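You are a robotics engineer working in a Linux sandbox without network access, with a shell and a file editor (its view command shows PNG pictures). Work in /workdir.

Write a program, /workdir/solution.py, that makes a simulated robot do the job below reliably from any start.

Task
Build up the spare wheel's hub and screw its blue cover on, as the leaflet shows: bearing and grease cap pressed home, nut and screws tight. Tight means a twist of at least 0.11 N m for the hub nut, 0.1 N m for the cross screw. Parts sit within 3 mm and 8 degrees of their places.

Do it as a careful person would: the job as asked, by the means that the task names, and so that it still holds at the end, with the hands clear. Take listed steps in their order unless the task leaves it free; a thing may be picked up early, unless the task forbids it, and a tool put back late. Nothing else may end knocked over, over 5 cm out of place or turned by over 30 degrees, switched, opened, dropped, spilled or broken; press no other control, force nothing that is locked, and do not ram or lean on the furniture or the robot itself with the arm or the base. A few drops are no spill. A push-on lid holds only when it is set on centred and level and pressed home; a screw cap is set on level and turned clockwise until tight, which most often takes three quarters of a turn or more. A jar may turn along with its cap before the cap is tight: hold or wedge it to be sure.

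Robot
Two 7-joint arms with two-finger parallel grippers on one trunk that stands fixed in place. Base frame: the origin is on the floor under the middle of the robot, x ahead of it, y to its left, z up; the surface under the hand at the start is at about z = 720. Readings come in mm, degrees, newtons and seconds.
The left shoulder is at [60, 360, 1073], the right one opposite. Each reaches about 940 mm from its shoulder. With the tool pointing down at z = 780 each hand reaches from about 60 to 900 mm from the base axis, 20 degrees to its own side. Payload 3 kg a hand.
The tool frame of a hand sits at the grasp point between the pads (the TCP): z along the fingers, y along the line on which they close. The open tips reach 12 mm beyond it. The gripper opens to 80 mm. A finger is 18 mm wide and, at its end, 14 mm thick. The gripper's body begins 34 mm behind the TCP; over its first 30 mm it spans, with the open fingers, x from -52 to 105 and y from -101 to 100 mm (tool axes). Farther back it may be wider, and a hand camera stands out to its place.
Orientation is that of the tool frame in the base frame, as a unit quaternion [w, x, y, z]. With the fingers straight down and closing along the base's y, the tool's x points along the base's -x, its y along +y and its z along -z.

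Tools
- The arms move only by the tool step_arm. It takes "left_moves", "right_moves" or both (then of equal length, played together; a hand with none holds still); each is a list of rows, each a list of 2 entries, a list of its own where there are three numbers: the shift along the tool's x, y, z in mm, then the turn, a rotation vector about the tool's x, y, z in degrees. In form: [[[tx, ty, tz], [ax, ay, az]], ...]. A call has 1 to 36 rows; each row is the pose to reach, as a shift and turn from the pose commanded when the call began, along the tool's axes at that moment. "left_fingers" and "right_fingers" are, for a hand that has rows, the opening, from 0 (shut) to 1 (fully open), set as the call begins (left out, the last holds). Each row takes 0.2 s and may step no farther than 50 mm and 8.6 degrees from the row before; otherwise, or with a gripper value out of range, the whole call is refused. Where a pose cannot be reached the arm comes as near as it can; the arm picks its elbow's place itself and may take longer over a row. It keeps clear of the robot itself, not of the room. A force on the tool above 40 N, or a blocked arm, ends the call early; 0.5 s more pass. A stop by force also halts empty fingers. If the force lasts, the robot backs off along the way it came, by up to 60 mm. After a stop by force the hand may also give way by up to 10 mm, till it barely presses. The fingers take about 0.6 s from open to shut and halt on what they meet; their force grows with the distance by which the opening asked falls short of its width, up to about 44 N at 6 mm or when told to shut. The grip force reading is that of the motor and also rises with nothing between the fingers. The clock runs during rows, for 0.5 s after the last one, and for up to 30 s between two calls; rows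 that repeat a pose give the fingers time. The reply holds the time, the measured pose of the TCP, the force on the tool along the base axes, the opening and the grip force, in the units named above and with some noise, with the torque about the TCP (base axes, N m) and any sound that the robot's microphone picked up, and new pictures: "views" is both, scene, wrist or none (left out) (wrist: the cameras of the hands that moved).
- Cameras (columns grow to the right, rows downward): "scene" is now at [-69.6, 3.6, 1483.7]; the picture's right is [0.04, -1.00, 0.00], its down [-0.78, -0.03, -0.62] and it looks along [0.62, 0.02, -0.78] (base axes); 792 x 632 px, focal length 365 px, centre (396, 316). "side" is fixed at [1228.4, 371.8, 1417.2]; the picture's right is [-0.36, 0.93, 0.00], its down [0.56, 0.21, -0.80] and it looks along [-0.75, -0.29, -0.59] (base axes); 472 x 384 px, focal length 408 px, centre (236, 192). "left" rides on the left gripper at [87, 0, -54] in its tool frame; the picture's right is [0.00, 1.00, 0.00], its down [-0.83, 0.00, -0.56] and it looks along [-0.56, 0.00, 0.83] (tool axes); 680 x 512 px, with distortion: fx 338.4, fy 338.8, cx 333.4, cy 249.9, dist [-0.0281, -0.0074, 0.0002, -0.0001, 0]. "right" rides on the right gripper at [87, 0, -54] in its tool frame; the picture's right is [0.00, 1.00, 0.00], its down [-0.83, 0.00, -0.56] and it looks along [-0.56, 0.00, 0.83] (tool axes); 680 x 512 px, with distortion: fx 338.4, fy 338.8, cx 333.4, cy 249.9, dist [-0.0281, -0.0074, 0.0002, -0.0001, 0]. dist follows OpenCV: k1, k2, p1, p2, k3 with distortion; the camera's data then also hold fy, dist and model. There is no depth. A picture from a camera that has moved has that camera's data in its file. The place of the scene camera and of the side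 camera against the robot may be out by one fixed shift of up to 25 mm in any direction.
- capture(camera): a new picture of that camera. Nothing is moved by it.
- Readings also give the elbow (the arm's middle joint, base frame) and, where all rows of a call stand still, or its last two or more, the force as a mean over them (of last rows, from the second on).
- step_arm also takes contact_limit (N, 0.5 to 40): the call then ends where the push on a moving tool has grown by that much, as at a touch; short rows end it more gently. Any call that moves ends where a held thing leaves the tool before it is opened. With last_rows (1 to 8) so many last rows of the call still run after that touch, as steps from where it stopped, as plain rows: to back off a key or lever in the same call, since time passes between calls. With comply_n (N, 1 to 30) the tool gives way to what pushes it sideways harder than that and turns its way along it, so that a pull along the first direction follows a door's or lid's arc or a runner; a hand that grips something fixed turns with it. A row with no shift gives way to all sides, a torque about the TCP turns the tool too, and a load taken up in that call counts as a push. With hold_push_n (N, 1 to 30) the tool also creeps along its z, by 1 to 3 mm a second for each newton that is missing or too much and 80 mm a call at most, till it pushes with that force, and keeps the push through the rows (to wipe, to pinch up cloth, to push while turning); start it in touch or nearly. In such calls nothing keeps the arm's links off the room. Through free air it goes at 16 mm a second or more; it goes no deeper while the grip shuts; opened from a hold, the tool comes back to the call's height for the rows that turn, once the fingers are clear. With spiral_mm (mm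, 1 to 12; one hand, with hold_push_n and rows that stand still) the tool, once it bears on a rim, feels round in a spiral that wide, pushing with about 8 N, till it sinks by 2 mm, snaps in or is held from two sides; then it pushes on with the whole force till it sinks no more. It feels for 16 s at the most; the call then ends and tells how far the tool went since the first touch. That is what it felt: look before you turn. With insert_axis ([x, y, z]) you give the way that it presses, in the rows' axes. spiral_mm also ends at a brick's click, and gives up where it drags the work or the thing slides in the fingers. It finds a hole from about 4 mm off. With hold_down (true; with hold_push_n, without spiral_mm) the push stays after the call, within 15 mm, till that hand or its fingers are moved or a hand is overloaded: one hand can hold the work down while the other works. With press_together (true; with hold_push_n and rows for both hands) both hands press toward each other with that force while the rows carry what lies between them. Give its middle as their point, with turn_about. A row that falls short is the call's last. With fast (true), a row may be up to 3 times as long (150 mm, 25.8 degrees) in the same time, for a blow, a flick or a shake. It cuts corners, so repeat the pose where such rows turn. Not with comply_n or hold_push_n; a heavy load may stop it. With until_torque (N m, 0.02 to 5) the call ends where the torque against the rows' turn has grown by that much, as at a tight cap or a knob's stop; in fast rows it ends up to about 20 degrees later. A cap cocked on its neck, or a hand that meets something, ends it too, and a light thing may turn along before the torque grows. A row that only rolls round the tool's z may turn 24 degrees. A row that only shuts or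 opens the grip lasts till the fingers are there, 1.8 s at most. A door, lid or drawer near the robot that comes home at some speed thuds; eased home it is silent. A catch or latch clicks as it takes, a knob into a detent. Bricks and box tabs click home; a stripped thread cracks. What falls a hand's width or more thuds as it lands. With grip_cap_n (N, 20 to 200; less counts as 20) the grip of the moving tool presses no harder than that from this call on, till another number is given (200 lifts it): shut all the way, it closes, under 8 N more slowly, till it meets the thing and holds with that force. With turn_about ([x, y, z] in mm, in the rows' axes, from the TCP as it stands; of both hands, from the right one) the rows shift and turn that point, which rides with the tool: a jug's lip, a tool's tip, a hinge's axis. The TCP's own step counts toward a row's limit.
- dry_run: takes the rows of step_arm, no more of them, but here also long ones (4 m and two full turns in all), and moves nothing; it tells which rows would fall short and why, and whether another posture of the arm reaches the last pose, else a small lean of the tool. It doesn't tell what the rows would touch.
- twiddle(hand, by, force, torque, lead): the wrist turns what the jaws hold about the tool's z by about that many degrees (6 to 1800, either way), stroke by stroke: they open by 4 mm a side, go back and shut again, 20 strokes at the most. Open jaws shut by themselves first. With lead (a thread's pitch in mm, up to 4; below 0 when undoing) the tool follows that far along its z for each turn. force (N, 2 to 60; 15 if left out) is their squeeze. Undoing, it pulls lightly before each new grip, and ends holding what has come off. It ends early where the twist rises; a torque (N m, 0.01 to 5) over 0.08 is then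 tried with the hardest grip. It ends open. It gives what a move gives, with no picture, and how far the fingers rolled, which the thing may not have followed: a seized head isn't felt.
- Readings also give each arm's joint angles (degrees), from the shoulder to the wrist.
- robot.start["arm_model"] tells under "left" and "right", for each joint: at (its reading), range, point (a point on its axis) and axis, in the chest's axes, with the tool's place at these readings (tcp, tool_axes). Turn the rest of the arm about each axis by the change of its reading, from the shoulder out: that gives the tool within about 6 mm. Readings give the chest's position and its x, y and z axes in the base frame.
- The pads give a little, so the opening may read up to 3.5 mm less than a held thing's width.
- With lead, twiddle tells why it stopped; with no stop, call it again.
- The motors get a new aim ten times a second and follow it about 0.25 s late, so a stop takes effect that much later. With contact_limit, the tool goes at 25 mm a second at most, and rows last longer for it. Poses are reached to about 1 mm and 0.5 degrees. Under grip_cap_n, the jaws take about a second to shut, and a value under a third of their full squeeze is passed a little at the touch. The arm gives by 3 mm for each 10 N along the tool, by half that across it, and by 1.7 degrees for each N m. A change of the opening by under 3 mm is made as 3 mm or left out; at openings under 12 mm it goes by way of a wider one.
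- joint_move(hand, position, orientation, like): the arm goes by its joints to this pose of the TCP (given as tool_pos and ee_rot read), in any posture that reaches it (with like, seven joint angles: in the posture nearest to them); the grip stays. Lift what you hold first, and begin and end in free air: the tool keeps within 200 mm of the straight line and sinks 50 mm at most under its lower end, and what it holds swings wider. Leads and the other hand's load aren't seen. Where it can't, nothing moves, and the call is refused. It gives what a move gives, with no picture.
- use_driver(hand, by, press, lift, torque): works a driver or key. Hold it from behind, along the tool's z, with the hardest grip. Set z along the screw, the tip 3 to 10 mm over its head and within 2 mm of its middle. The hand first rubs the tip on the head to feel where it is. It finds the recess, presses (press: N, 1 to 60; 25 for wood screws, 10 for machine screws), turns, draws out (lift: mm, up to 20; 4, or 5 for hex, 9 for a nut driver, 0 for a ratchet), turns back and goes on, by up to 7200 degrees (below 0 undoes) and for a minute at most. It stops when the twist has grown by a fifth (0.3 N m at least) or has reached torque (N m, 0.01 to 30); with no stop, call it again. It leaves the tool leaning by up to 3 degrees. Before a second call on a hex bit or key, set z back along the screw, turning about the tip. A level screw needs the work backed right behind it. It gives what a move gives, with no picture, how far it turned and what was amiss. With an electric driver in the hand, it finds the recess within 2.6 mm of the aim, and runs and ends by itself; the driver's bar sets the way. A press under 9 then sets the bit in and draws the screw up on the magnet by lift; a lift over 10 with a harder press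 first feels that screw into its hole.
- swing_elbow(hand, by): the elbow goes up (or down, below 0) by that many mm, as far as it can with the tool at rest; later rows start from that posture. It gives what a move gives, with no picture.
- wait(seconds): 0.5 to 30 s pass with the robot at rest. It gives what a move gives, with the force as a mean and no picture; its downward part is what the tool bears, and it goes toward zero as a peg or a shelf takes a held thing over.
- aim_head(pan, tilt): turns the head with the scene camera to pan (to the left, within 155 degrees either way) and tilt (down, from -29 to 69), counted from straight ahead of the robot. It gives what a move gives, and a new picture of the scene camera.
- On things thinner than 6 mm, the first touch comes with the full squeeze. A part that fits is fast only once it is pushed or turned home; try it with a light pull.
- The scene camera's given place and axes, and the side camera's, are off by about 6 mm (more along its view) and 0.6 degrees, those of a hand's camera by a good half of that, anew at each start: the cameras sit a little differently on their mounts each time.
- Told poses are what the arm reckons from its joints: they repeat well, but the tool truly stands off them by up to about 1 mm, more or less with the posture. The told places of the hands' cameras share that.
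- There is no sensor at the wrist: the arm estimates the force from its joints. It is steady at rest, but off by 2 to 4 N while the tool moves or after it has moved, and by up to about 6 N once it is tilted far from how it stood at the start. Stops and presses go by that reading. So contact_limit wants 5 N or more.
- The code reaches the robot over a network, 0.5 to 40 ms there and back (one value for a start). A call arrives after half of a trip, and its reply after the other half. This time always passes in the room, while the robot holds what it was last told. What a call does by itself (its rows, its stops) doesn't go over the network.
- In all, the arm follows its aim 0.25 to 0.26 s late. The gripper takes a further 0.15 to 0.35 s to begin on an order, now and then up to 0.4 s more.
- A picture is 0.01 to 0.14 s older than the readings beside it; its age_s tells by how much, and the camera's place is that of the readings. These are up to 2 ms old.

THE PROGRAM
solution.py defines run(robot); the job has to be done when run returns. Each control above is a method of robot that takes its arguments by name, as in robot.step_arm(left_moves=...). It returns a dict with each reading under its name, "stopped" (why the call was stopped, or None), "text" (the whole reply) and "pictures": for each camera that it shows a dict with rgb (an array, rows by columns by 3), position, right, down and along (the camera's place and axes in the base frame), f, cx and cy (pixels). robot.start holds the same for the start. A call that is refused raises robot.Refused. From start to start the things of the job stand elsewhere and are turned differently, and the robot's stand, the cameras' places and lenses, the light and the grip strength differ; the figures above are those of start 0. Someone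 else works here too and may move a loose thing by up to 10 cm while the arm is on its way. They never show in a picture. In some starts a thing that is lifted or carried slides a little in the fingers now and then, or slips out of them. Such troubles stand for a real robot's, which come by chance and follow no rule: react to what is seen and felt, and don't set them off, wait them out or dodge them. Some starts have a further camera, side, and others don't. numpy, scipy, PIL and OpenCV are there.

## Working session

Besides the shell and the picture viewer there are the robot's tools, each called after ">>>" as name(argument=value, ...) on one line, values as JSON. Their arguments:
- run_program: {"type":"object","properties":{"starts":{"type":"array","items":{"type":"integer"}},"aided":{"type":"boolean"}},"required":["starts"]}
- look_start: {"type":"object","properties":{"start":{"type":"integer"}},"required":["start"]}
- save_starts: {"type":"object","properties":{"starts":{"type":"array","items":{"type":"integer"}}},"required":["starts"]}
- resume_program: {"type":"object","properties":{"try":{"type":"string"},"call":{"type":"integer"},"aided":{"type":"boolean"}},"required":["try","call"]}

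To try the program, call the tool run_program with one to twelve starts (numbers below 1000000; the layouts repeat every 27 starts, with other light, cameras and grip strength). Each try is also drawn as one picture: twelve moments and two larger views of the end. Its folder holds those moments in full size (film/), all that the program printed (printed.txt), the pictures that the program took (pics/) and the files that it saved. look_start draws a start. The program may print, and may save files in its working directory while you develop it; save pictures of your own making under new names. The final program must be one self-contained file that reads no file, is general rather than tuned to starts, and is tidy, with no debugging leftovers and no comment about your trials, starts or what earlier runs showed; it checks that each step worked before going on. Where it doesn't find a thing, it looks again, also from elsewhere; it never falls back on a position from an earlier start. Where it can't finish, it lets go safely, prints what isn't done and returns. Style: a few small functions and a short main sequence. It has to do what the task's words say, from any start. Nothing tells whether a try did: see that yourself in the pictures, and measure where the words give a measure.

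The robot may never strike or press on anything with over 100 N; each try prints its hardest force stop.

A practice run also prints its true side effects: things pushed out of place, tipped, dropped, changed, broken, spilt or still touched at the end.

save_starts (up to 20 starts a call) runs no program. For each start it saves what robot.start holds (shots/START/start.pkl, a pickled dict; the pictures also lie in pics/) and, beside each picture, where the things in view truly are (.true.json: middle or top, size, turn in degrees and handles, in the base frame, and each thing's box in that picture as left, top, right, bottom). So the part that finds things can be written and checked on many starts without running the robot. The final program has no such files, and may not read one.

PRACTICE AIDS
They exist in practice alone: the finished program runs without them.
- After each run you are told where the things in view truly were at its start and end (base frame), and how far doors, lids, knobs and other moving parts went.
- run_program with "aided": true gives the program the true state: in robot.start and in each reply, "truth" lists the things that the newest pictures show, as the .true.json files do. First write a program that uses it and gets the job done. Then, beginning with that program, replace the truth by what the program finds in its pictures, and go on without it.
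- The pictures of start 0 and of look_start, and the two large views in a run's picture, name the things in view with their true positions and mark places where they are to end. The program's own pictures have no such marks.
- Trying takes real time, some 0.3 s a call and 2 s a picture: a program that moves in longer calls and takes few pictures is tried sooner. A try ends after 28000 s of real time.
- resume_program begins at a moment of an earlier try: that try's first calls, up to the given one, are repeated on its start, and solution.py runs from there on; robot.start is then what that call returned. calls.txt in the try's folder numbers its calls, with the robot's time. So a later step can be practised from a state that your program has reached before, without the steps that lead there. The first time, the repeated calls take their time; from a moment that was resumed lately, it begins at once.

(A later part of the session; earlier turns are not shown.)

```bash
cd /workdir; cat src/n_driver.py src/o_rake.py src/y_main.py src/z_run.py
```

```text
# ---------------------------------------------------------------- the screwdriver

HANDLE = 33.5


def tip_of(arm):
    return arm.held.offset + BLADE_TIP * arm.held.axis


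def set_tip(arm, tip):
    arm.held.axis = unit(arm.held.pivot - tip)
    arm.held.offset = tip - BLADE_TIP * arm.held.axis


def driver_grasps(arm, part, alongs, pitches, yaws=(0,)):
    """Free grasps on the screwdriver as it lies, this far from its collar; the best first. Fingers that come down
    askew to it turn it as they shut."""
    site, options = arm.site, []
    others = [other for other in site.parts + site.fittings if other is not part]
    for (along, pitch, roll), yaw in product(grid(alongs, pitches, (0, 8, 15, -8, -15)), yaws):
        R = turn(Z, yaw) @ frame(-part.axis, -Z) @ turn(X, roll) @ turn(Y, -pitch)
        middle, width, skew = part.centre + along * part.axis, HANDLE if along >= 0 else 5., (yaw + 90) % 180 - 90
        span = (width + 18 * abs(np.sin(np.radians(skew)))) / np.cos(np.radians(skew))
        low = site.floor_distance(toes(middle[None], R[None], np.array([span]))).min()
        depth, axis = max((1.2 - low) / -R[2, 2], 3), turn(Z, skew) @ part.axis
        if depth > 8.5 or span > 68:
            continue
        grasp = Grasp(Part(DRIVER, middle - along * axis, axis), middle - depth * R[:, 2], R, width, along >= 0)
        grasp.part, grasp.pivot, grasp.opening = part, depth * Z, span + 10
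        if all(min(room(site, grasp.before(back), R, grasp.opening, others)) > 2.4 for back in (0, 20, 50)):
            tried = sum(norm(grasp.p - failed.p) + 20 * norm((R - failed.R).ravel()) < 3 for failed in site.failures)
            cost = 5 * tried + depth / 2 + (abs(pitch) + abs(skew)) / 20 + abs(along - alongs[0]) / 10
            options.append((cost, grasp))
    options.sort(key=lambda option: option[0])
    for batch in range(0, len(options), 30):
        priced = [(cost + arm.effort(grasp.p, grasp.R) + arm.effort(grasp.before(50), grasp.R), grasp)
                  for cost, grasp in options[batch:batch + 30]]
        yield from (grasp for cost, grasp in sorted(priced, key=lambda option: option[0]) if np.isfinite(cost))


def clear_lane(site):
    """The screwdriver as it would lie on the free strip of board beside the screws' stands."""
    return Part(DRIVER, site.at(STANDS[0][0] - 65, 311, BOARD + 12.3), site.axes @ tilted(86.5, -90))


def homeward_grasp(arm, part, home):
    """Any grasp on the fallen screwdriver and a tool pose that lays it at its home; None if there is none."""
    for yaws in ((0, 180), (25, -25, 155, -155), (45, -45, 135, -135, 62, -62, 118, -118)):
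        for grasp in driver_grasps(arm, part, (45, 60, 75, 0, -30, -60, -90), (0, 20, -20, 35, -35), yaws):
            R = frame(Z, home.axis) @ frame(Z, grasp.R @ grasp.axis).T @ grasp.R
            p = home.centre + Z - R @ grasp.offset
            if room(arm.site, p, R, grasp.width + 10, [])[0] > 2.4 and np.isfinite(arm.effort(p, R)):
                grasp.pivot = None
                return grasp, (p, R)


def carry_driver_home(arm, part):
    """Moves the screwdriver from where it has fallen to where it lay."""
    home = arm.site.driver_home or clear_lane(arm.site)
    plan = homeward_grasp(arm, part, home)
    if not plan:
        raise GiveUp('the screwdriver is out of reach')
    take(arm, plan[0])
    lower(arm, plan[1], 8, 20)
    let_go(arm)
    look_for(arm, {DRIVER: 1}, home.centre)


def swivel_poses(arm, foot, R, first, last):
    """Tool poses that end with the axes R and keep the blade's tip on a foot, while the blade leans from a first to a
    last angle about R's y. The screwdriver then swivels between the pads. The first pose is a little way off."""
    pivot, blade, poses = arm.held.pivot, tip_of(arm) - arm.held.pivot, []
    for share, gap in zip(np.r_[0, np.linspace(0, 1, 12)], np.r_[25, np.zeros(12)]):
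        axes = R @ turn(Y, (first - angle_about(Y, Z, blade)) * max(1 - 1.4 * share, 0))
        way = R @ turn(Y, first + share * (last - first)) @ Z
        poses.append((foot - (norm(blade) + gap) * way - axes @ pivot, axes))
    return poses


def swivel(arm, foot, poses):
    """Tells whether the swivel ran to its end."""
    arm.go(*poses[0])
    arm.move(*poses[1], step=5, contact_limit=15)
    done = arm.follow(poses[2:], contact_limit=20)
    st(arm, 'swivel')
    pivot = arm.held.pivot
    set_tip(arm, pivot + unit((foot - arm.p) @ arm.R - pivot) * norm(tip_of(arm) - pivot))
    return done


def point_down(arm):
    """Swivels the screwdriver till it points along the fingers, by leaning its blade lightly on the tyre's side."""
    site, options = arm.site, []
    for heading in np.arange(45., 100, 7.5):
        foot = site.at(0, 0, DISC - 4) + (TYRE + 2.5) * tilted(90, heading)
        poses = swivel_poses(arm, foot, facing(heading), 62, 0)
        clear = min(room(site, p, R, arm.opening, [])[0] for p, R in poses)
        effort = arm.effort(*poses[0]) + np.median([arm.effort(*pose) for pose in poses[4::4]])
        options.append((effort + (max(35 - clear, 0) / 10) ** 2, heading, foot, poses))
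    print('  point down', min(options)[:2])
    _, heading, foot, poses = min(options)
    done = swivel(arm, foot, poses)
    arm.move(arm.p + 25 * tilted(80, heading), step=10)
    if not done:
        raise Retry('the screwdriver did not swivel')


def take_driver(arm):
    """Brings the screwdriver into the hand, pointing along the fingers, unless it is there."""
    if not arm.held:
        part = parts_of(arm, DRIVER)[0]
        grasp = next(driver_grasps(arm, part, (60, 56), (0, 10, 20)), None)
        if not grasp:
            carry_driver_home(arm, part)
            raise Retry('the screwdriver lay badly')
        take(arm, grasp)
        arm.move(arm.p + 30 * Z, step=15)
    if arm.held.axis[2] > -.9:
        point_down(arm)
        measure_tip(arm)
    if abs(tip_of(arm)[0]) > 12:
        lay_driver_down(arm)
        raise Retry('the screwdriver sat askew in the hand')


def laying_plans(arm):
    """Places from the screwdriver's home to the open board, with a foot and the poses that lay it down there."""
    site, home, lane = arm.site, arm.site.driver_home, clear_lane(arm.site)
    for share in (0, .2, .4, .7, 1):
        part = Part(DRIVER, home.centre + share * (lane.centre - home.centre),
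                    unit(home.axis + share * (lane.axis - home.axis)))
        for grasp in islice(driver_grasps(arm, part, (60,), (0, 10, 20)), 3):
            foot = grasp.p + grasp.R @ (grasp.pivot - norm(tip_of(arm) - arm.held.pivot) * grasp.axis)
            foot[2], last = site.ground(foot) + 2, angle_about(Y, Z, -grasp.axis)
            poses = swivel_poses(arm, foot, grasp.R, last - 57, last - 1.8)
            if all(np.isfinite(arm.effort(*pose)) for pose in poses[:3] + poses[4::4]):
                yield part.centre, foot, poses


def lay_driver_down(arm):
    """Puts the held screwdriver down tip first, and lets it swivel down flat."""
    plan = next(laying_plans(arm), None)
    if not plan:
        raise GiveUp('there is no room to put the screwdriver down')
    swivel(arm, *plan[1:])
    let_go(arm)
    look_for(arm, {DRIVER: 1}, plan[0])


def at_home(site, part):
    home = site.driver_home
    return home and norm(part.centre - home.centre) < 25 and angle(part.axis, home.axis) < 15


def lay_driver_back(arm):
    """Sees to it that the screwdriver lies where it did."""
    site = arm.site
    if arm.held:
        lay_driver_down(arm)
    if site.driver_out and not at_home(site, parts_of(arm, DRIVER)[0]):
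        carry_driver_home(arm, parts_of(arm, DRIVER)[0])
        if not at_home(site, parts_of(arm, DRIVER)[0]):
            raise Retry('the screwdriver has rolled away')
    site.driver_out = False


def see_tip(arm, view, reach):
    """Finds the blade's tip in a picture, by the four sides of its black end. Tells whether they were clear."""
    pivot, blade = arm.held.pivot, tip_of(arm) - arm.held.pivot
    swings, sideways = grid(np.arange(-reach, reach, .2), np.arange(-4, 4, .2)).T
    tips = pivot + turn(Y, np.degrees(swings / norm(blade))) @ blade + sideways[:, None] * Y
    sides = ((grid((-2.5, -1.7, -.9), (-3,), (0,)), -Y), (grid((-2.5, -1.7, -.9), (3,), (0,)), Y),
             (grid((0,), (-2, -1.2, 1.2, 2), (0,)), X), (grid((-2.7,), (-1, 0, 1), (0,)), -X))

    def light(points):
        return sample(view.log.mean(2), view.project(arm.p + (tips[:, None] + points) @ arm.R.T)).mean(1)
    steps = np.array([light(side + .7 * out) - light(side - .7 * out) for side, out in sides])
    best = (np.sign(steps) * np.sqrt(np.abs(steps))).sum(0).argmax()
    print('  tip', tips[best], '%.2f' % steps[:, best].min())
    if steps[:, best].min() > .04:
        set_tip(arm, tips[best])
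        return True
    return False


def measure_tip(arm):
    """Finds the held driver's length by touching the board, and its tip in a picture."""
    place, R = free_places(arm.site)[0] * [1, 1, 0] + BOARD * Z, facing(angle_about(Z, Y, arm.R[:, 1]))
    arm.go(place + 30 * Z - R @ tip_of(arm), R)
    view = arm.look()
    if not see_tip(arm, view, 12):
        see_tip(arm, view, 50)
    tip = tip_of(arm)
    arm.move(place + 12 * Z - R @ tip, R, step=10)
    if abs(tip[0]) < 12 and arm.feel(place - 14 * Z - R @ tip, step=1):
        st(arm, 'tip touch')
        set_tip(arm, np.r_[tip[:2], arm.p[2] - BOARD + .3])
    arm.move(arm.p + 12 * Z)
    see_tip(arm, arm.look(), 12)
    pose_of(arm)


def aim_driver(arm, post):
    """Measures a screw's head and the driver's tip, and brings the tip over the head. Returns the head."""
    head, R = arm.site.at(*post, FLANGE + 4), facing(40)
    arm.go(head + 15 * Z + 18 * unit(arm.site.at(0, 0, head[2]) - head) - R @ tip_of(arm), R)
    view = arm.look()
    head = find_round(view, head - 2.5 * Z, 5.)[0] + 2.5 * Z
    print('  head', arm.site.local(head))
    see_tip(arm, view, 7)
    arm.move(head + 7 * Z - R @ tip_of(arm), R)
    arm.settle(head + 7 * Z - R @ tip_of(arm), R, .4, lever=tip_of(arm)[2])
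    return head


def draw_out(arm):
    """Lifts the driver out of a screw's head, turning it back while the twist wedges it there."""
    top = arm.p[2] + 18
    for _ in range(8):
        if abs(arm.moment[2]) < .25 and not arm.feel(arm.p + (top - arm.p[2]) * Z, force=10):
            return
        arm.rows([[np.zeros(3), -2 * Z]] * 2, turn_about=tip_of(arm).tolist())
        st(arm, '  back')
    raise GiveUp('the screwdriver is stuck in a screw')


def tighten(arm, post):
    """Drives a screw till the twist rises with the tip in its head."""
    for attempt in range(6):
        take_driver(arm)
        head = aim_driver(arm, post)
        arm.read(arm.robot.use_driver(hand=arm.side, by=2400, press=12, lift=4, torque=.35))
        reach = arm.p + arm.R @ tip_of(arm) - head
        st(arm, 'driven %s' % reach)
        tight = 'twist has grown' in str(arm.stopped) and reach[2] < 0 and norm(reach[:2]) < 5
        draw_out(arm)
        print('  ', seen(arm, SCREW))
        if tight:
            return
        if attempt % 2:
            measure_tip(arm)
    raise GiveUp('a screw does not get tight')


# ---------------------------------------------------------------- parts that the fingers cannot reach

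LANE = WALL - 7.5                             # where the blade's tip runs in the gap between the board and the wall


def blade_points(tips, way):
    return tips[..., None, :] - np.r_[1.5:30:2, 30:100:5][:, None] * way[..., None, :]


def blade_clearance(site, parts, tips, way):
    """For rows of tip places and directions: how far the blade is from these parts and from all that is fixed."""
    blade = blade_points(tips, way)
    near = [site.distance(blade), site.floor_distance(blade)[..., 2:]] + [part.distance(blade) for part in parts]
    return np.min([distances.min(-1) for distances in near], axis=0) - 2.5


def gap_stroke(site, x):
    """Tip places and tool axes that sweep the gap from behind x, and on past the board's end."""
    blade = blade_points(site.at(x, LANE, TABLE + 1.5), site.axes @ tilted(132, 90))
    back = next(back for back in range(0, 900, 3) if all(
        part.distance(blade - back * site.axes[:, 0]).min() > 6.5 for part in site.parts))
    stations = [(x - back, LANE, 90), (max(x - back, 150), LANE, 90), (BOARD_END + 10, LANE, 70),
                (BOARD_END + 18, LANE - 6, 65), (BOARD_END + 45, LANE - 12, 55)]
    return [(site.at(x, y, TABLE + 1.5), frame(Z, site.axes @ tilted(132, heading))) for x, y, heading in stations]


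def openness(site, places, parts):
    """How much room a part has at these places; on the table the board counts as in its way."""
    near = [site.distance(places), box_distance(site.local(places), (-300, -500, 0), (BOARD_END, BOARD_SIDE, BOARD))]
    near[1] = np.where(places[:, 2] > BOARD, 99, 1.3 * near[1])
    return -np.log(sum(np.exp(-distances / 15) for distances in near + [part.distance(places) + 15 for part in parts]))


def poke_stroke(arm, part, tried):
    """Tip places and tool axes that push a part a little way toward open ground; None if it cannot be done."""
    site = arm.site
    others = [other for other in site.parts + site.fittings if other is not part]
    heading, yaw, pitch, aside = grid(np.arange(0, 360, 10), np.arange(-150, 61, 30), (0, -15, -28, -40), (0, -8, 8)).T
    push, R = tilted(90 + 0 * heading, heading), facing(yaw, pitch)
    way = R @ unit(tip_of(arm))
    middle = part.centre + way * ((site.ground(part.centre) + 1.5 - part.centre[2]) / way[:, 2])[:, None]
    middle += np.cross(Z, push) * aside[:, None]
    behind = np.array([part.depth(direction) for direction in push]) + 5.5 - pitch / 15
    first, last = middle - push * behind[:, None], middle + push * 22
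    clear = [blade_clearance(site, others + [part], first + up * Z, way) for up in (0, 10, 25)]
    clear += [blade_clearance(site, others, tips, way) for tips in (middle, last)]
    clear.append(2 - np.min([part.distance(blade_points(tips, way)).min(1) for tips in np.linspace(first, last, 9)], 0))
    gain = openness(site, part.centre + 25 * push, others) - np.abs(pitch) / 150 - np.abs(yaw + 70) / 600
    gain += RANDOM.normal(0, .3 * tried, 36)[(heading // 10).astype(int)] - np.abs(aside) / 10
    for i in sorted(np.flatnonzero(np.min(clear, axis=0) > .8), key=lambda i: -gain[i])[:150]:
        if in_reach(arm, (first[i], last[i]), R[i]):
            return [(first[i], R[i]), (last[i], R[i])]


def hook_stroke(arm, part):
    """Tip places and tool axes that pull a ring by its bore from the edge of the gap onto the board."""
    first = part.centre * [1, 1, 0] + (BOARD + 1.5) * Z
    tips = first, first - 40 * arm.site.axes[:, 1]
    for R in (frame(tilted(90, heading), tilted(lean, 90)) for lean in (165, 155) for heading in (-90, -120, -60, 180, 0)):
        if in_reach(arm, tips, R):
            return [(tip, R) for tip in tips]


def in_reach(arm, tips, R):
    hands = [tip - R @ tip_of(arm) for tip in (*tips, tips[0] + 45 * Z)]
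    return all(min(room(arm.site, p, R, arm.opening, [])) > 8 and np.isfinite(arm.effort(p, R)) for p in hands)


def freeing_stroke(arm, part):
    """A stroke that suits how a part lies, and another one if that has left it there; None if there is none."""
    site = arm.site
    (x, y, _), tried = site.local(part.centre), sum(norm(part.centre - place) < 5 for place in site.raked)
    plans = [lambda: poke_stroke(arm, part, tried)]
    if x < BOARD_END + 12 and y > BOARD_SIDE - 4:
        plans.insert(int(x > BOARD_END - 6), lambda: gap_stroke(site, x))
        if part.kind.bore > 5 and part.centre[2] > BOARD - 4:
            plans.insert(0, lambda: hook_stroke(arm, part))
    stations = next(filter(None, (plan() for plan in np.roll(plans, -tried))), None)
    site.raked += [part.centre] if stations else []
    return stations


def stroke(arm, stations):
    """Sets the blade in at the first station and moves it through the others, till something resists."""
    (p, R), *rest = [(tip - R @ tip_of(arm), R) for tip, R in stations]
    arm.go(p + 45 * Z, R)
    arm.move(p + 15 * Z, R, step=15)
    arm.settle(p + 15 * Z, R, .5, lever=180)
    free = not arm.feel(p, force=7)
    for p, R in rest:
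        free = free and arm.move(p, R, step=5, contact_limit=8)
        watch(arm)
    end = arm.p + arm.R @ tip_of(arm)
    arm.move(arm.p - 3 * unit(stations[1][0] - stations[0][0]) + 45 * Z, step=15)
    return end


def rake(arm, stations):
    """Makes a stroke and looks for the parts that it has moved."""
    site = arm.site
    take_driver(arm)
    end = stroke(arm, stations)
    if not see_tip(arm, arm.look(), 4):
        measure_tip(arm)
    tips = np.concatenate([np.linspace(a, b, 60) for (a, _), (b, _) in zip(stations, stations[1:])])
    site.parts = [part for part in site.parts if part.distance(tips).min() > 14]
    look_for(arm, {**site.missing(), DRIVER: 0}, end)


def rake_out(arm, kind):
    """Pushes the parts that no grasp reaches into the open with the screwdriver's blade."""
    site, swept = arm.site, False
    kinds = [kind] if site.unfitted[CAP] else [BUSH, SCREW]
    take_driver(arm)
    for _ in range(20):
        stuck = sorted((part for part in stuck_parts(arm) if part.kind in kinds), key=lambda part: -part.centre[0])
        stations = next(filter(None, (freeing_stroke(arm, part) for part in stuck)), None)
        print('RAKE', [(part.kind.name, site.local(part.centre).round(), round(part.tilt)) for part in stuck])
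        if not stations and not swept and any(site.missing()[kind] for kind in kinds):
            stations, swept = gap_stroke(site, -115), True
        if not stations:
            break
        rake(arm, stations)
        swept |= site.ground(stations[0][0]) > BOARD
    lay_driver_back(arm)


# ---------------------------------------------------------------- the job

def measure_wheel(left):
    right = left.other
    pictures = left.robot.start['pictures']
    centre, _ = max((find_wheel(View(pictures[name])) for name in ('scene', 'left', 'right')), key=lambda found: found[1])
    centre[2] = DISC
    learn_site(right, centre.copy())
    park(right)
    leaflet = find_leaflet(View(left.robot.capture(camera='scene')['pictures']['scene']))
    learn_site(left, centre.copy())
    left.site.leaflet = right.site.leaflet = leaflet
    print('  leaflet', leaflet)


def recover(arm):
    """Gets the hand clear, and empty of all but the screwdriver, after a step went wrong."""
    site = arm.site
    if not arm.held:
        arm.release(min(arm.opening + 8, 80))
    if arm.p[2] < FLANGE + 60:
        arm.move(arm.p + 40 * Z, step=15)
    if arm.held and arm.held.pivot is None:
        set_down(arm)
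    elif arm.lost and not arm.held:
        part, arm.lost = arm.lost, None
        if part.kind is COVER:
            site.cover = np.r_[part.centre[:2], FLANGE]
        elif site.ground(part.centre) > BOARD or not look_for(arm, {part.kind: 1}, part.centre):
            site.dropped = True
            if site.in_vain(part) > 1 or not search_fallen(arm, part.kind):
                search(arm, part.kind)


def persist(step, arm, *details):
    """Does a step, and does it again if it goes wrong."""
    for attempt in range(12):
        try:
            if attempt:
                recover(arm)
            return step(arm, *details)
        except Retry as trouble:
            print(f'{trouble}: trying again')
    raise GiveUp('it went wrong too often')


def steps(left, right):
    return [('measure the wheel', measure_wheel, left),
            ('press the bearing in', press_on, left, BEARING, 16),
            ('put the spacer on', slide_on, left, SPACER),
            ('put the dust seal on', slide_on, left, SEAL),
            ('put the washer on', slide_on, left, WASHER),
            ('tighten the hub nut', screw_nut, left),
            ('press the grease cap on', press_on, left, CAP, 20),
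            *[(f'seat bush {i + 1}', seat_bush, left, post) for i, post in enumerate(POSTS)],
            ('fit the cover', fit_cover, right),
            *[(f'put screw {i + 1} in', insert_screw, left, post) for i, post in enumerate(POSTS)],
            *[(f'run screw {i + 1} down', run_down, left, post) for i, post in enumerate(POSTS)],
            *[(f'tighten screw {i + 1}', tighten, left, post) for i, post in enumerate(POSTS)],
            ('lay the screwdriver back', lay_driver_back, left),
            ('draw the hand back', park, left)]


def stand_down(arm):
    """Puts down what the hand holds and draws it back, as far as that can be done."""
    for action in (recover, lay_driver_back, park):
        with suppress(GiveUp, Retry):
            action(arm)


def run(robot):
    left, right = Arm(robot, 'left'), Arm(robot, 'right')
    left.other, right.other = right, left
    to_do = steps(left, right)
    try:
        while to_do:
            persist(*to_do[0][1:])
            to_do.pop(0)
        print('The hub is built up and the cover is screwed on.')
    except GiveUp as reason:
        print(f'Stopped because {reason}. Not done:', ', '.join(name for name, *_ in to_do))
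        for arm in (left, right):
            if arm.site:
                stand_down(arm)
```

```bash
cd /workdir; cat src/d_parts.py src/e_view.py src/f_wheel.py
```

```text
# ---------------------------------------------------------------- the parts

class Kind:
    """A part's shape, as cylinders (radius, from, to) along its axis with the one to hold first, and its colour."""

    def __init__(self, name, colour, bodies, bore=0., bevel=.3, soft=False, count=1):
        self.name, self.colour, self.bodies, self.bore, self.count = name, colour, bodies, bore, count
        self.radius, self.half, self.bevel, self.two_sided = bodies[0][0], bodies[0][2], bevel, bore > 0
        self.soft, self.extent = soft, np.abs(bodies).max()
        self.toe_gap = 1.2 if self.half > 2 else .3   # how near to the floor the fingertips go for it


BEARING = Kind('bearing', 'red', [(16, -5, 5)], bore=6)
SPACER = Kind('spacer', 'grey', [(10, -5, 5)], bore=6.3)
SEAL = Kind('dust seal', 'orange', [(17, -3.5, 3.5)], bore=10.5, soft=True)
WASHER = Kind('washer', 'grey', [(12, -1, 1)], bore=6.3)
NUT = Kind('hub nut', 'gold', [(10.3, -5, 5)], bore=6)
CAP = Kind('grease cap', 'grey', [(25.3, -19.5, 19.2)], bevel=1.3)
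BUSH = Kind('rubber bush', 'black', [(8, -5, 5)], bore=3.6, bevel=.6, soft=True, count=4)
SCREW = Kind('screw', 'steel', [(5.3, 7, 11), (2.7, -11, 7)], count=4)
DRIVER = Kind('screwdriver', 'gold', [(13.5, -11.5, 11.5), (16.8, 30, 85), (2.5, -112, -11.5)])
COVER = Kind('cover', 'blue', [(23, 0, 30), (62, 0, 14), (82, 0, 10), (132, -3, -1)])
HUB = Kind('hub', 'grey', [(25.5, 0, 45)])
POST = Kind('post', 'grey', [(13, 0, 34), (8, 34, 43)])
VALVE = Kind('valve', 'black', [(4.5, 0, 28)])
BLADE_TIP = -114.5                                  # along the screwdriver, from the middle of its yellow collar


class Part:
    """A part where it was seen. axis points to its top; level is its height if it sits on a peg, stand or seat."""

    def __init__(self, kind, centre, axis=Z, score=1., level=None):
        self.kind, self.centre, self.axis, self.score, self.level = kind, centre, axis, score, level
        self.doubts, self.shifted = 0, False
        if kind.two_sided and self.axis[2] < 0:
            self.axis = -self.axis

    @property
    def tilt(self):
        return angle(self.axis, Z)

    @property
    def on_its_head(self):
        return self.tilt > 160

    def distance(self, points):
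        return np.min([cylinder_distance(points, self.centre + self.axis * (a + b) / 2, self.axis, r, (b - a) / 2)
                       for r, a, b in self.kind.bodies], axis=0)

    def skin(self):
        return self.centre + skin(self.kind, self.axis[None])[0]

    def depth(self, way=Z):
        """How far the part reaches from its centre against a direction."""
        c = self.axis @ way
        return max(r * np.sqrt(max(1 - c * c, 0)) - min(a * c, b * c) for r, a, b in self.kind.bodies)


def spokes(axes, toward, count):
    """For rows of axes: count radial directions round each, the first as near to toward as can be."""
    u = unit(toward + [1e-4, 2e-4, 0] - axes * dot(toward, axes)[:, None])
    a = np.arange(count)[:, None] * 2 * np.pi / count
    return u[:, None] * np.cos(a) + np.cross(axes, u)[:, None] * np.sin(a)


def skin(kind, axes):
    """For rows of axes: points all over a part, from its centre."""
    rays, rings = spokes(axes, -Z, 12), []
    for r, a, b in kind.bodies:
        rings += [(r, h) for h in np.linspace(a, b, 2 + int((b - a) / 5))] + [(.55 * r, a), (.55 * r, b)]
    return np.concatenate([rays * r + axes[:, None] * h for r, h in rings], 1)


def outline(kind, centres, axes, eye):
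    """For rows of poses: points on the edges that an eye sees of a part, and the pieces of edge they stand for."""
    rays, up = spokes(axes, eye - centres, 16), axes[:, None]
    near, along = (dot(eye - centres, axes) > 0)[:, None, None], np.roll(rays, -4, 1) * np.pi / 8
    front = [13, 14, 15, 0, 1, 2, 3]
    r, a, b = kind.bodies[0]
    curves = [(rays * (r - kind.bevel) + up * np.where(near, b, a), along * r),
              (rays[:, front] * r + up * np.where(near, a, b), along[:, front] * r)]
    if kind.bore:
        curves.append((rays * kind.bore + up * np.where(near, b, a), along * kind.bore))
    for r, a, b in kind.bodies:
        count = max(3, int((b - a) / 9))
        heights = np.linspace(a, b, 2 * count + 1)[1::2].repeat(2)[:, None]
        curves.append((rays[:, [4, 12] * count] * r + up * heights, up.repeat(2 * count, 1) * (b - a) / count))
    if kind is SCREW:
        curves.append((rays[:, ::4] * r + up * a, along[:, ::4] * r * 2))
    points, pieces = (np.concatenate(column, 1) for column in zip(*curves))
    return points + centres[:, None], pieces


def surface(kind, centres, axes, eye, face_only):
    """For rows of poses: points that an eye sees inside a part, and points that it sees just beside it."""
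    rays, up = spokes(axes, eye - centres, 16), axes[:, None]
    near = np.sign(dot(eye - centres, axes))[:, None, None]
    r, a, b = kind.bodies[0]
    ends = near * np.array([-1] * 4 + [0] + [1] * 7 + [0] + [-1] * 3)[:, None]
    inside, beside = ([rays * (r + grow) + up * ((a + b) / 2 + ends * ((b - a) / 2 + grow))] for grow in (-1.4, 1.4))
    if face_only:
        inside = [rays * (r + kind.bore) / 2 + up * near * b]
    if kind is SCREW:
        r, a, b = kind.bodies[1]
        heights = np.linspace(a + 1, b - 1, 8)[:, None]
        inside = [inside[0][:, ::2]] + [rays[:, [4, 12] * 4] * r * share + up * heights for share in (0, .5)]
        beside = [rays[:, [4, 12] * 4] * (r + 2.2) + up * (heights - 1.5), up * (a - 2.5), up * (kind.half + 2.5),
                  rays[:, [4, 12]] * (kind.radius + 2) + up * (kind.half - 2)]
    return (np.concatenate(points, 1) + centres[:, None] for points in (inside, beside))


# ---------------------------------------------------------------- pictures

def sample(image, px):
    """Values of an image at pixels, which are complex numbers: column + i row."""
    flat = np.ascontiguousarray(px, np.complex64).reshape(-1)
    padded = np.resize(flat, (len(flat) // 1024 + 1, 1024))
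    values = cv2.remap(image, padded.view(np.float32).reshape(-1, 1024, 2), None, cv2.INTER_LINEAR)
    return values.reshape(-1, *image.shape[2:])[:len(flat)].reshape(px.shape + image.shape[2:])


def ramp(value, low, high):
    return np.clip((value - low) / (high - low), 0, 1)


def blurred(image, sigma):
    return cv2.GaussianBlur(image, (0, 0), sigma)


def backdrop(image, masks, size):
    """The mean of an image round each pixel, taken within the mask that the pixel belongs to."""
    def mean(values, box=(int(size) * 2 + 1,) * 2):
        return cv2.blur(cv2.blur(cv2.blur(values, box), box), box)
    return sum(mask * mean(image * mask) / (mean(mask) + 1e-4) for mask in masks)


class View:
    """A picture and the camera that took it. mount is the camera's error: a shift and a turn in its own axes."""

    def __init__(self, picture, mount=np.zeros(6), opening=None):
        self.picture, self.maps, self.board, self.change = picture, {}, None, None
        self.log = blurred(np.log(picture['rgb'].astype(np.float32) + 12), .7)
        self.told = Rot.from_matrix(np.array([picture['right'], picture['down'], picture['along']])).as_matrix()
        self.free = np.ones(self.log.shape[:2], np.uint8)
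        self.remount(mount)
        for side in (1, -1) if opening is not None else ():
            finger = (np.r_[FINGER, FINGER[-12:] - 18 * Z] + opening / 2 * Y) * [1, side, 1]
            for points in (finger, grid((0, 33), (0, side * 101), (-34,))):
                self.hide(picture['position'] + (points - CAMERA) @ np.c_[Y, np.cross(SIGHT, Y), SIGHT] @ self.told)

    def remount(self, mount):
        self.eye = self.picture['position'] + mount[:3] @ self.told
        self.axes = Rot.from_rotvec(mount[3:], degrees=True).as_matrix() @ self.told

    def project(self, points):
        q, camera = (points - self.eye) @ self.axes.T, self.picture
        u = (q[..., 0] + 1j * q[..., 1]) / np.maximum(q[..., 2], 1)
        r2, k = np.minimum(u.real ** 2 + u.imag ** 2, 3), camera.get('dist', (0, 0))
        u = u * (1 + r2 * (k[0] + r2 * k[1]))
        return u.real * camera['f'] + camera['cx'] + 1j * (u.imag * camera.get('fy', camera['f']) + camera['cy'])

    def hide(self, points, margin=7):
        px = self.project(points)
        hull = cv2.convexHull(np.c_[px.real, px.imag].clip(-3000, 3000).astype(np.int32))
        cv2.fillConvexPoly(self.free, hull, 0)
        cv2.polylines(self.free, [hull], True, 0, 2 * margin)

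    def without(self, parts):
        view = copy.copy(self)
        view.free = self.free.copy()
        for part in parts:
            view.hide(part.skin(), 2)
        return view

    def blueness(self):
        """The same view, with edges only where blue ends."""
        view = copy.copy(self)
        view.maps, view.log = {}, .6 * (self.log[..., 2:] - self.log[..., :1]).repeat(3, 2)
        return view

    def since(self, old, rim):
        """The same view within a level rim, with a map of what differs from an older one from the same place."""
        before, now = (np.c_[px.real, px.imag] for px in (old.project(rim), self.project(rim)))
        warp, size, box = cv2.findHomography(before, now)[0], self.free.shape[::-1], np.ones((3, 3))
        view, within = copy.copy(self), cv2.fillPoly(np.zeros_like(self.free), [now.astype(np.int32)], 1)
        view.free = cv2.erode(within * self.free * cv2.warpPerspective(old.free, warp, size), box)
        usual = cv2.warpPerspective(old.log, warp, size)
        usual += backdrop(self.log - usual, [np.dstack([view.free] * 3).astype(np.float32)], 35)
        change = norm(self.log - self.log.clip(cv2.erode(usual, box), cv2.dilate(usual, box)))
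        view.change = cv2.morphologyEx(ramp(change, .05, .4), cv2.MORPH_OPEN, box)
        view.log, view.maps = .6 * self.log, {}
        return view

    def shows(self, points):
        return sample(self.free, self.project(points))

    def lookup(self, key, make, px):
        """Values at pixels of a map that runs from about -1 to 1. It is made when first needed, and kept in bytes."""
        if key not in self.maps:
            self.maps[key] = (make() * 100 + 128.5).clip(0, 255).astype(np.uint8)
        return (sample(self.maps[key], px) - np.float32(128)) / 100

    def edge_field(self, blur):
        """At each pixel, the doubled direction across the edge there, of length 1 for a clear edge."""
        gx, gy = (cv2.Sobel(self.log, -1, *order, scale=1 / 8) for order in ((1, 0), (0, 1)))
        xx, xy, yy = (cv2.transform(square, np.ones((1, 3))) for square in (gx * gx, gx * gy, gy * gy))
        field = np.dstack([xx - yy, 2 * xy]) / (xx + yy + .07 ** 2)[..., None]
        if self.board is not None:
            field *= 1 - np.minimum(blurred(np.abs(cv2.Laplacian(self.board, cv2.CV_32F)), 2) * 3, 1)[..., None]
        return blurred(field, blur)

    def agreement(self, px, tangents, blur):
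        """From -1 to 1: how well the picture's edges run along these tangents."""
        field, double = self.lookup(blur, lambda: self.edge_field(blur), px), tangents * tangents
        return -(field[..., 0] * double.real + field[..., 1] * double.imag) / (np.abs(double) + 1e-9) * sample(self.free, px)

    def nearest_edges(self, points, tangents, reach):
        """For points on a curve: the nearest edge across it, the normal there, and a weight."""
        px = self.project(points)
        along = self.project(points + .1 * tangents) - px
        along /= np.abs(along) + 1e-12
        steps = np.arange(-reach - 1, reach + 1.01, .5)
        line = px[:, None] + 1j * along[:, None] * steps
        profile = sum(sample(self.log, line + along[:, None] * shift) for shift in (-1.2, 0, 1.2)) / 3
        slope, steps = norm(profile[:, 2:] - profile[:, :-2]), steps[2:-2]
        before, here, after = slope[:, :-2], slope[:, 1:-1], slope[:, 2:]
        peak = (here >= before) & (here >= after)
        best = np.arange(len(px)), (np.sqrt(here) * peak * np.exp(-.5 * (steps / reach) ** 2)).argmax(1)
        a, b, c = before[best], here[best], after[best]
        shift = steps[best[1]] + .25 * np.clip((a - c) / (a - 2 * b + c - 1e-9), -2, 2)
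        inside = sample(self.free, line).min(1) > .99
        return px + 1j * along * shift, 1j * along, np.clip(b / .15, 0, 1) * peak[best] * inside


def circle(centre, radius, count, axis=Z):
    """Points on a circle and its tangents there."""
    u, v = across(axis)
    a = np.arange(count)[:, None] * 2 * np.pi / count
    return centre + radius * (u * np.cos(a) + v * np.sin(a)), v * np.cos(a) - u * np.sin(a)


def segment(first, last, count):
    return np.linspace(first, last, count), np.tile(unit(last - first), (count, 1))


def joined(curves):
    return tuple(np.concatenate(column) for column in zip(*curves))


def fit(views, model, start, spread, reaches):
    """Lays the curves model(x, view) on the pictures' edges. Returns x and the share of them that found one."""
    x, spread = np.array(start, float), np.array(spread, float)
    for reach in reaches:
        edges, normals, weights = joined([view.nearest_edges(*model(x, view), reach) for view in views])

        def misses(y):
            px = np.concatenate([view.project(model(y, view)[0]) for view in views])
            return ((px - edges) * normals.conj()).real
        miss = misses(x)
        slopes = np.stack([(misses(x + d) - miss) / 1e-3 for d in np.eye(len(x)) * 1e-3], 1)
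        change = np.zeros(len(x))
        for _ in range(6):
            w = weights / (1 + ((miss + slopes @ change) / (.2 * reach)) ** 2)
            change = np.linalg.solve(slopes.T @ (slopes * w[:, None]) + np.diag(spread ** -2),
                                     -slopes.T @ (w * miss) - (x - start) / spread ** 2)
        x = x + change
    shown = sum(view.shows(model(x, view)[0]).sum() for view in views)
    return x, ((np.abs(misses(x)) < .8) & (weights > .3)).sum() / (shown + 10)


def best_shift(view, curves, shifts, blur):
    """The shift that lays the curves best on the picture's edges, and how well."""
    points, tangents = curves
    px = view.project(points + shifts[:, None])
    scores = view.agreement(px, view.project(points + tangents + shifts[:, None]) - px, blur).mean(1)
    return shifts[scores.argmax()], scores.max()


# ---------------------------------------------------------------- finding the wheel

RINGS = ((75.8, 0.), (123.8, 31.), (138.9, 44.7))     # radius and height of the wheel's sharp circles


def wheel_rings(centre, count=90):
    return joined([circle(centre + height * Z, radius, count) for radius, height in RINGS])


def find_wheel(view):
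    """The middle of the wheel's floor in one picture, and how well it matches."""
    rings = wheel_rings(np.zeros(3), 24)
    centre, _ = best_shift(view, rings, grid(np.arange(300, 760, 4), np.arange(-120, 360, 4), (DISC,)), 1.5)
    return best_shift(view, wheel_rings(np.zeros(3)), centre + grid(*[np.arange(-6, 7)] * 2, (-4, 0, 4)), 1)


def wheel_model(x, view):
    """x: the camera's mount, the middle of the wheel's floor and its turn."""
    view.remount(x[:6])
    holes = [circle(x[6:9] + turn(Z, x[9]) @ [*post, 31.3], 2.9, 12) for post in POSTS]
    return joined([wheel_rings(x[6:9])] + holes)


def calibrate(views, centre):
    """The camera's mount, the wheel's middle and turn from pictures of the bare wheel, and how well they fit."""
    x = np.r_[np.zeros(6), centre, 0]
    spread = np.array([3, 3, 4, .4, .4, .4, 5, 5, .1, .05])
    x, _ = fit(views, lambda y, view: tuple(part[:90] for part in wheel_model(y, view)), x, spread, (12, 12, 8))
    return fit(views, wheel_model, x, spread, (5, 4, 3, 2, 2))


def learn_site(arm, centre):
    """Looks at the bare wheel from four sides, to learn where it stands and how the hand's camera sits."""
    side = 1 if arm.side == 'left' else -1
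    for attempt in range(3):
        arm.site, views = Site(centre), []
        for distance, yaw, pitch in ((270, 0, -25), (200, 30, -10), (200, -70, -15), (200, -140, 0)):
            choices = [facing(side * (yaw + 12 * attempt + change), pitch) for change in (0, 25, -25)]
            view = arm.look_at(centre + 12 * Z, distance, choices)
            if view and not views:
                centre[:2] = find_wheel(view)[0][:2]
            views += [view] if view else []
        if len(views) > 2:
            x, share = calibrate(views, centre)
            if share > .6:
                arm.mount, arm.site = x[:6], Site(x[6:9], x[9])
                return
    raise GiveUp('the wheel could not be measured')


def find_leaflet(view):
    """The y and the yaw of the leaflet, seen from the wheel: it is lighter than what lies round it."""
    behind, y, yaw = grid((0, 15, 30), np.arange(-170., 120, 4), np.arange(-14., 15, 2)).T
    feet = find_wheel(view)[0] - DISC * Z + leaflet_foot(y, yaw) + behind[:, None] * X
    axes = turn(Z, yaw) @ turn(Y, LEAFLET_LEAN)

    def light(grow):
        corners = np.array([(0, -215 - grow, 60), (0, -215 - grow, 309 + grow)])
        corners = np.r_[corners, corners[::-1] * [1, -1, 1]]
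        rim = np.concatenate([np.linspace(a, b, 16) for a, b in zip(corners, corners[1:])])
        return sample(view.log.mean(2), view.project(feet[:, None] + rim @ axes.swapaxes(1, 2)))
    contrast = np.clip(light(-6) - light(6), -.2, .6).mean(1)
    best = contrast.argmax()
    return y[best], yaw[best], 225. if contrast[best] > .2 else 330.
```

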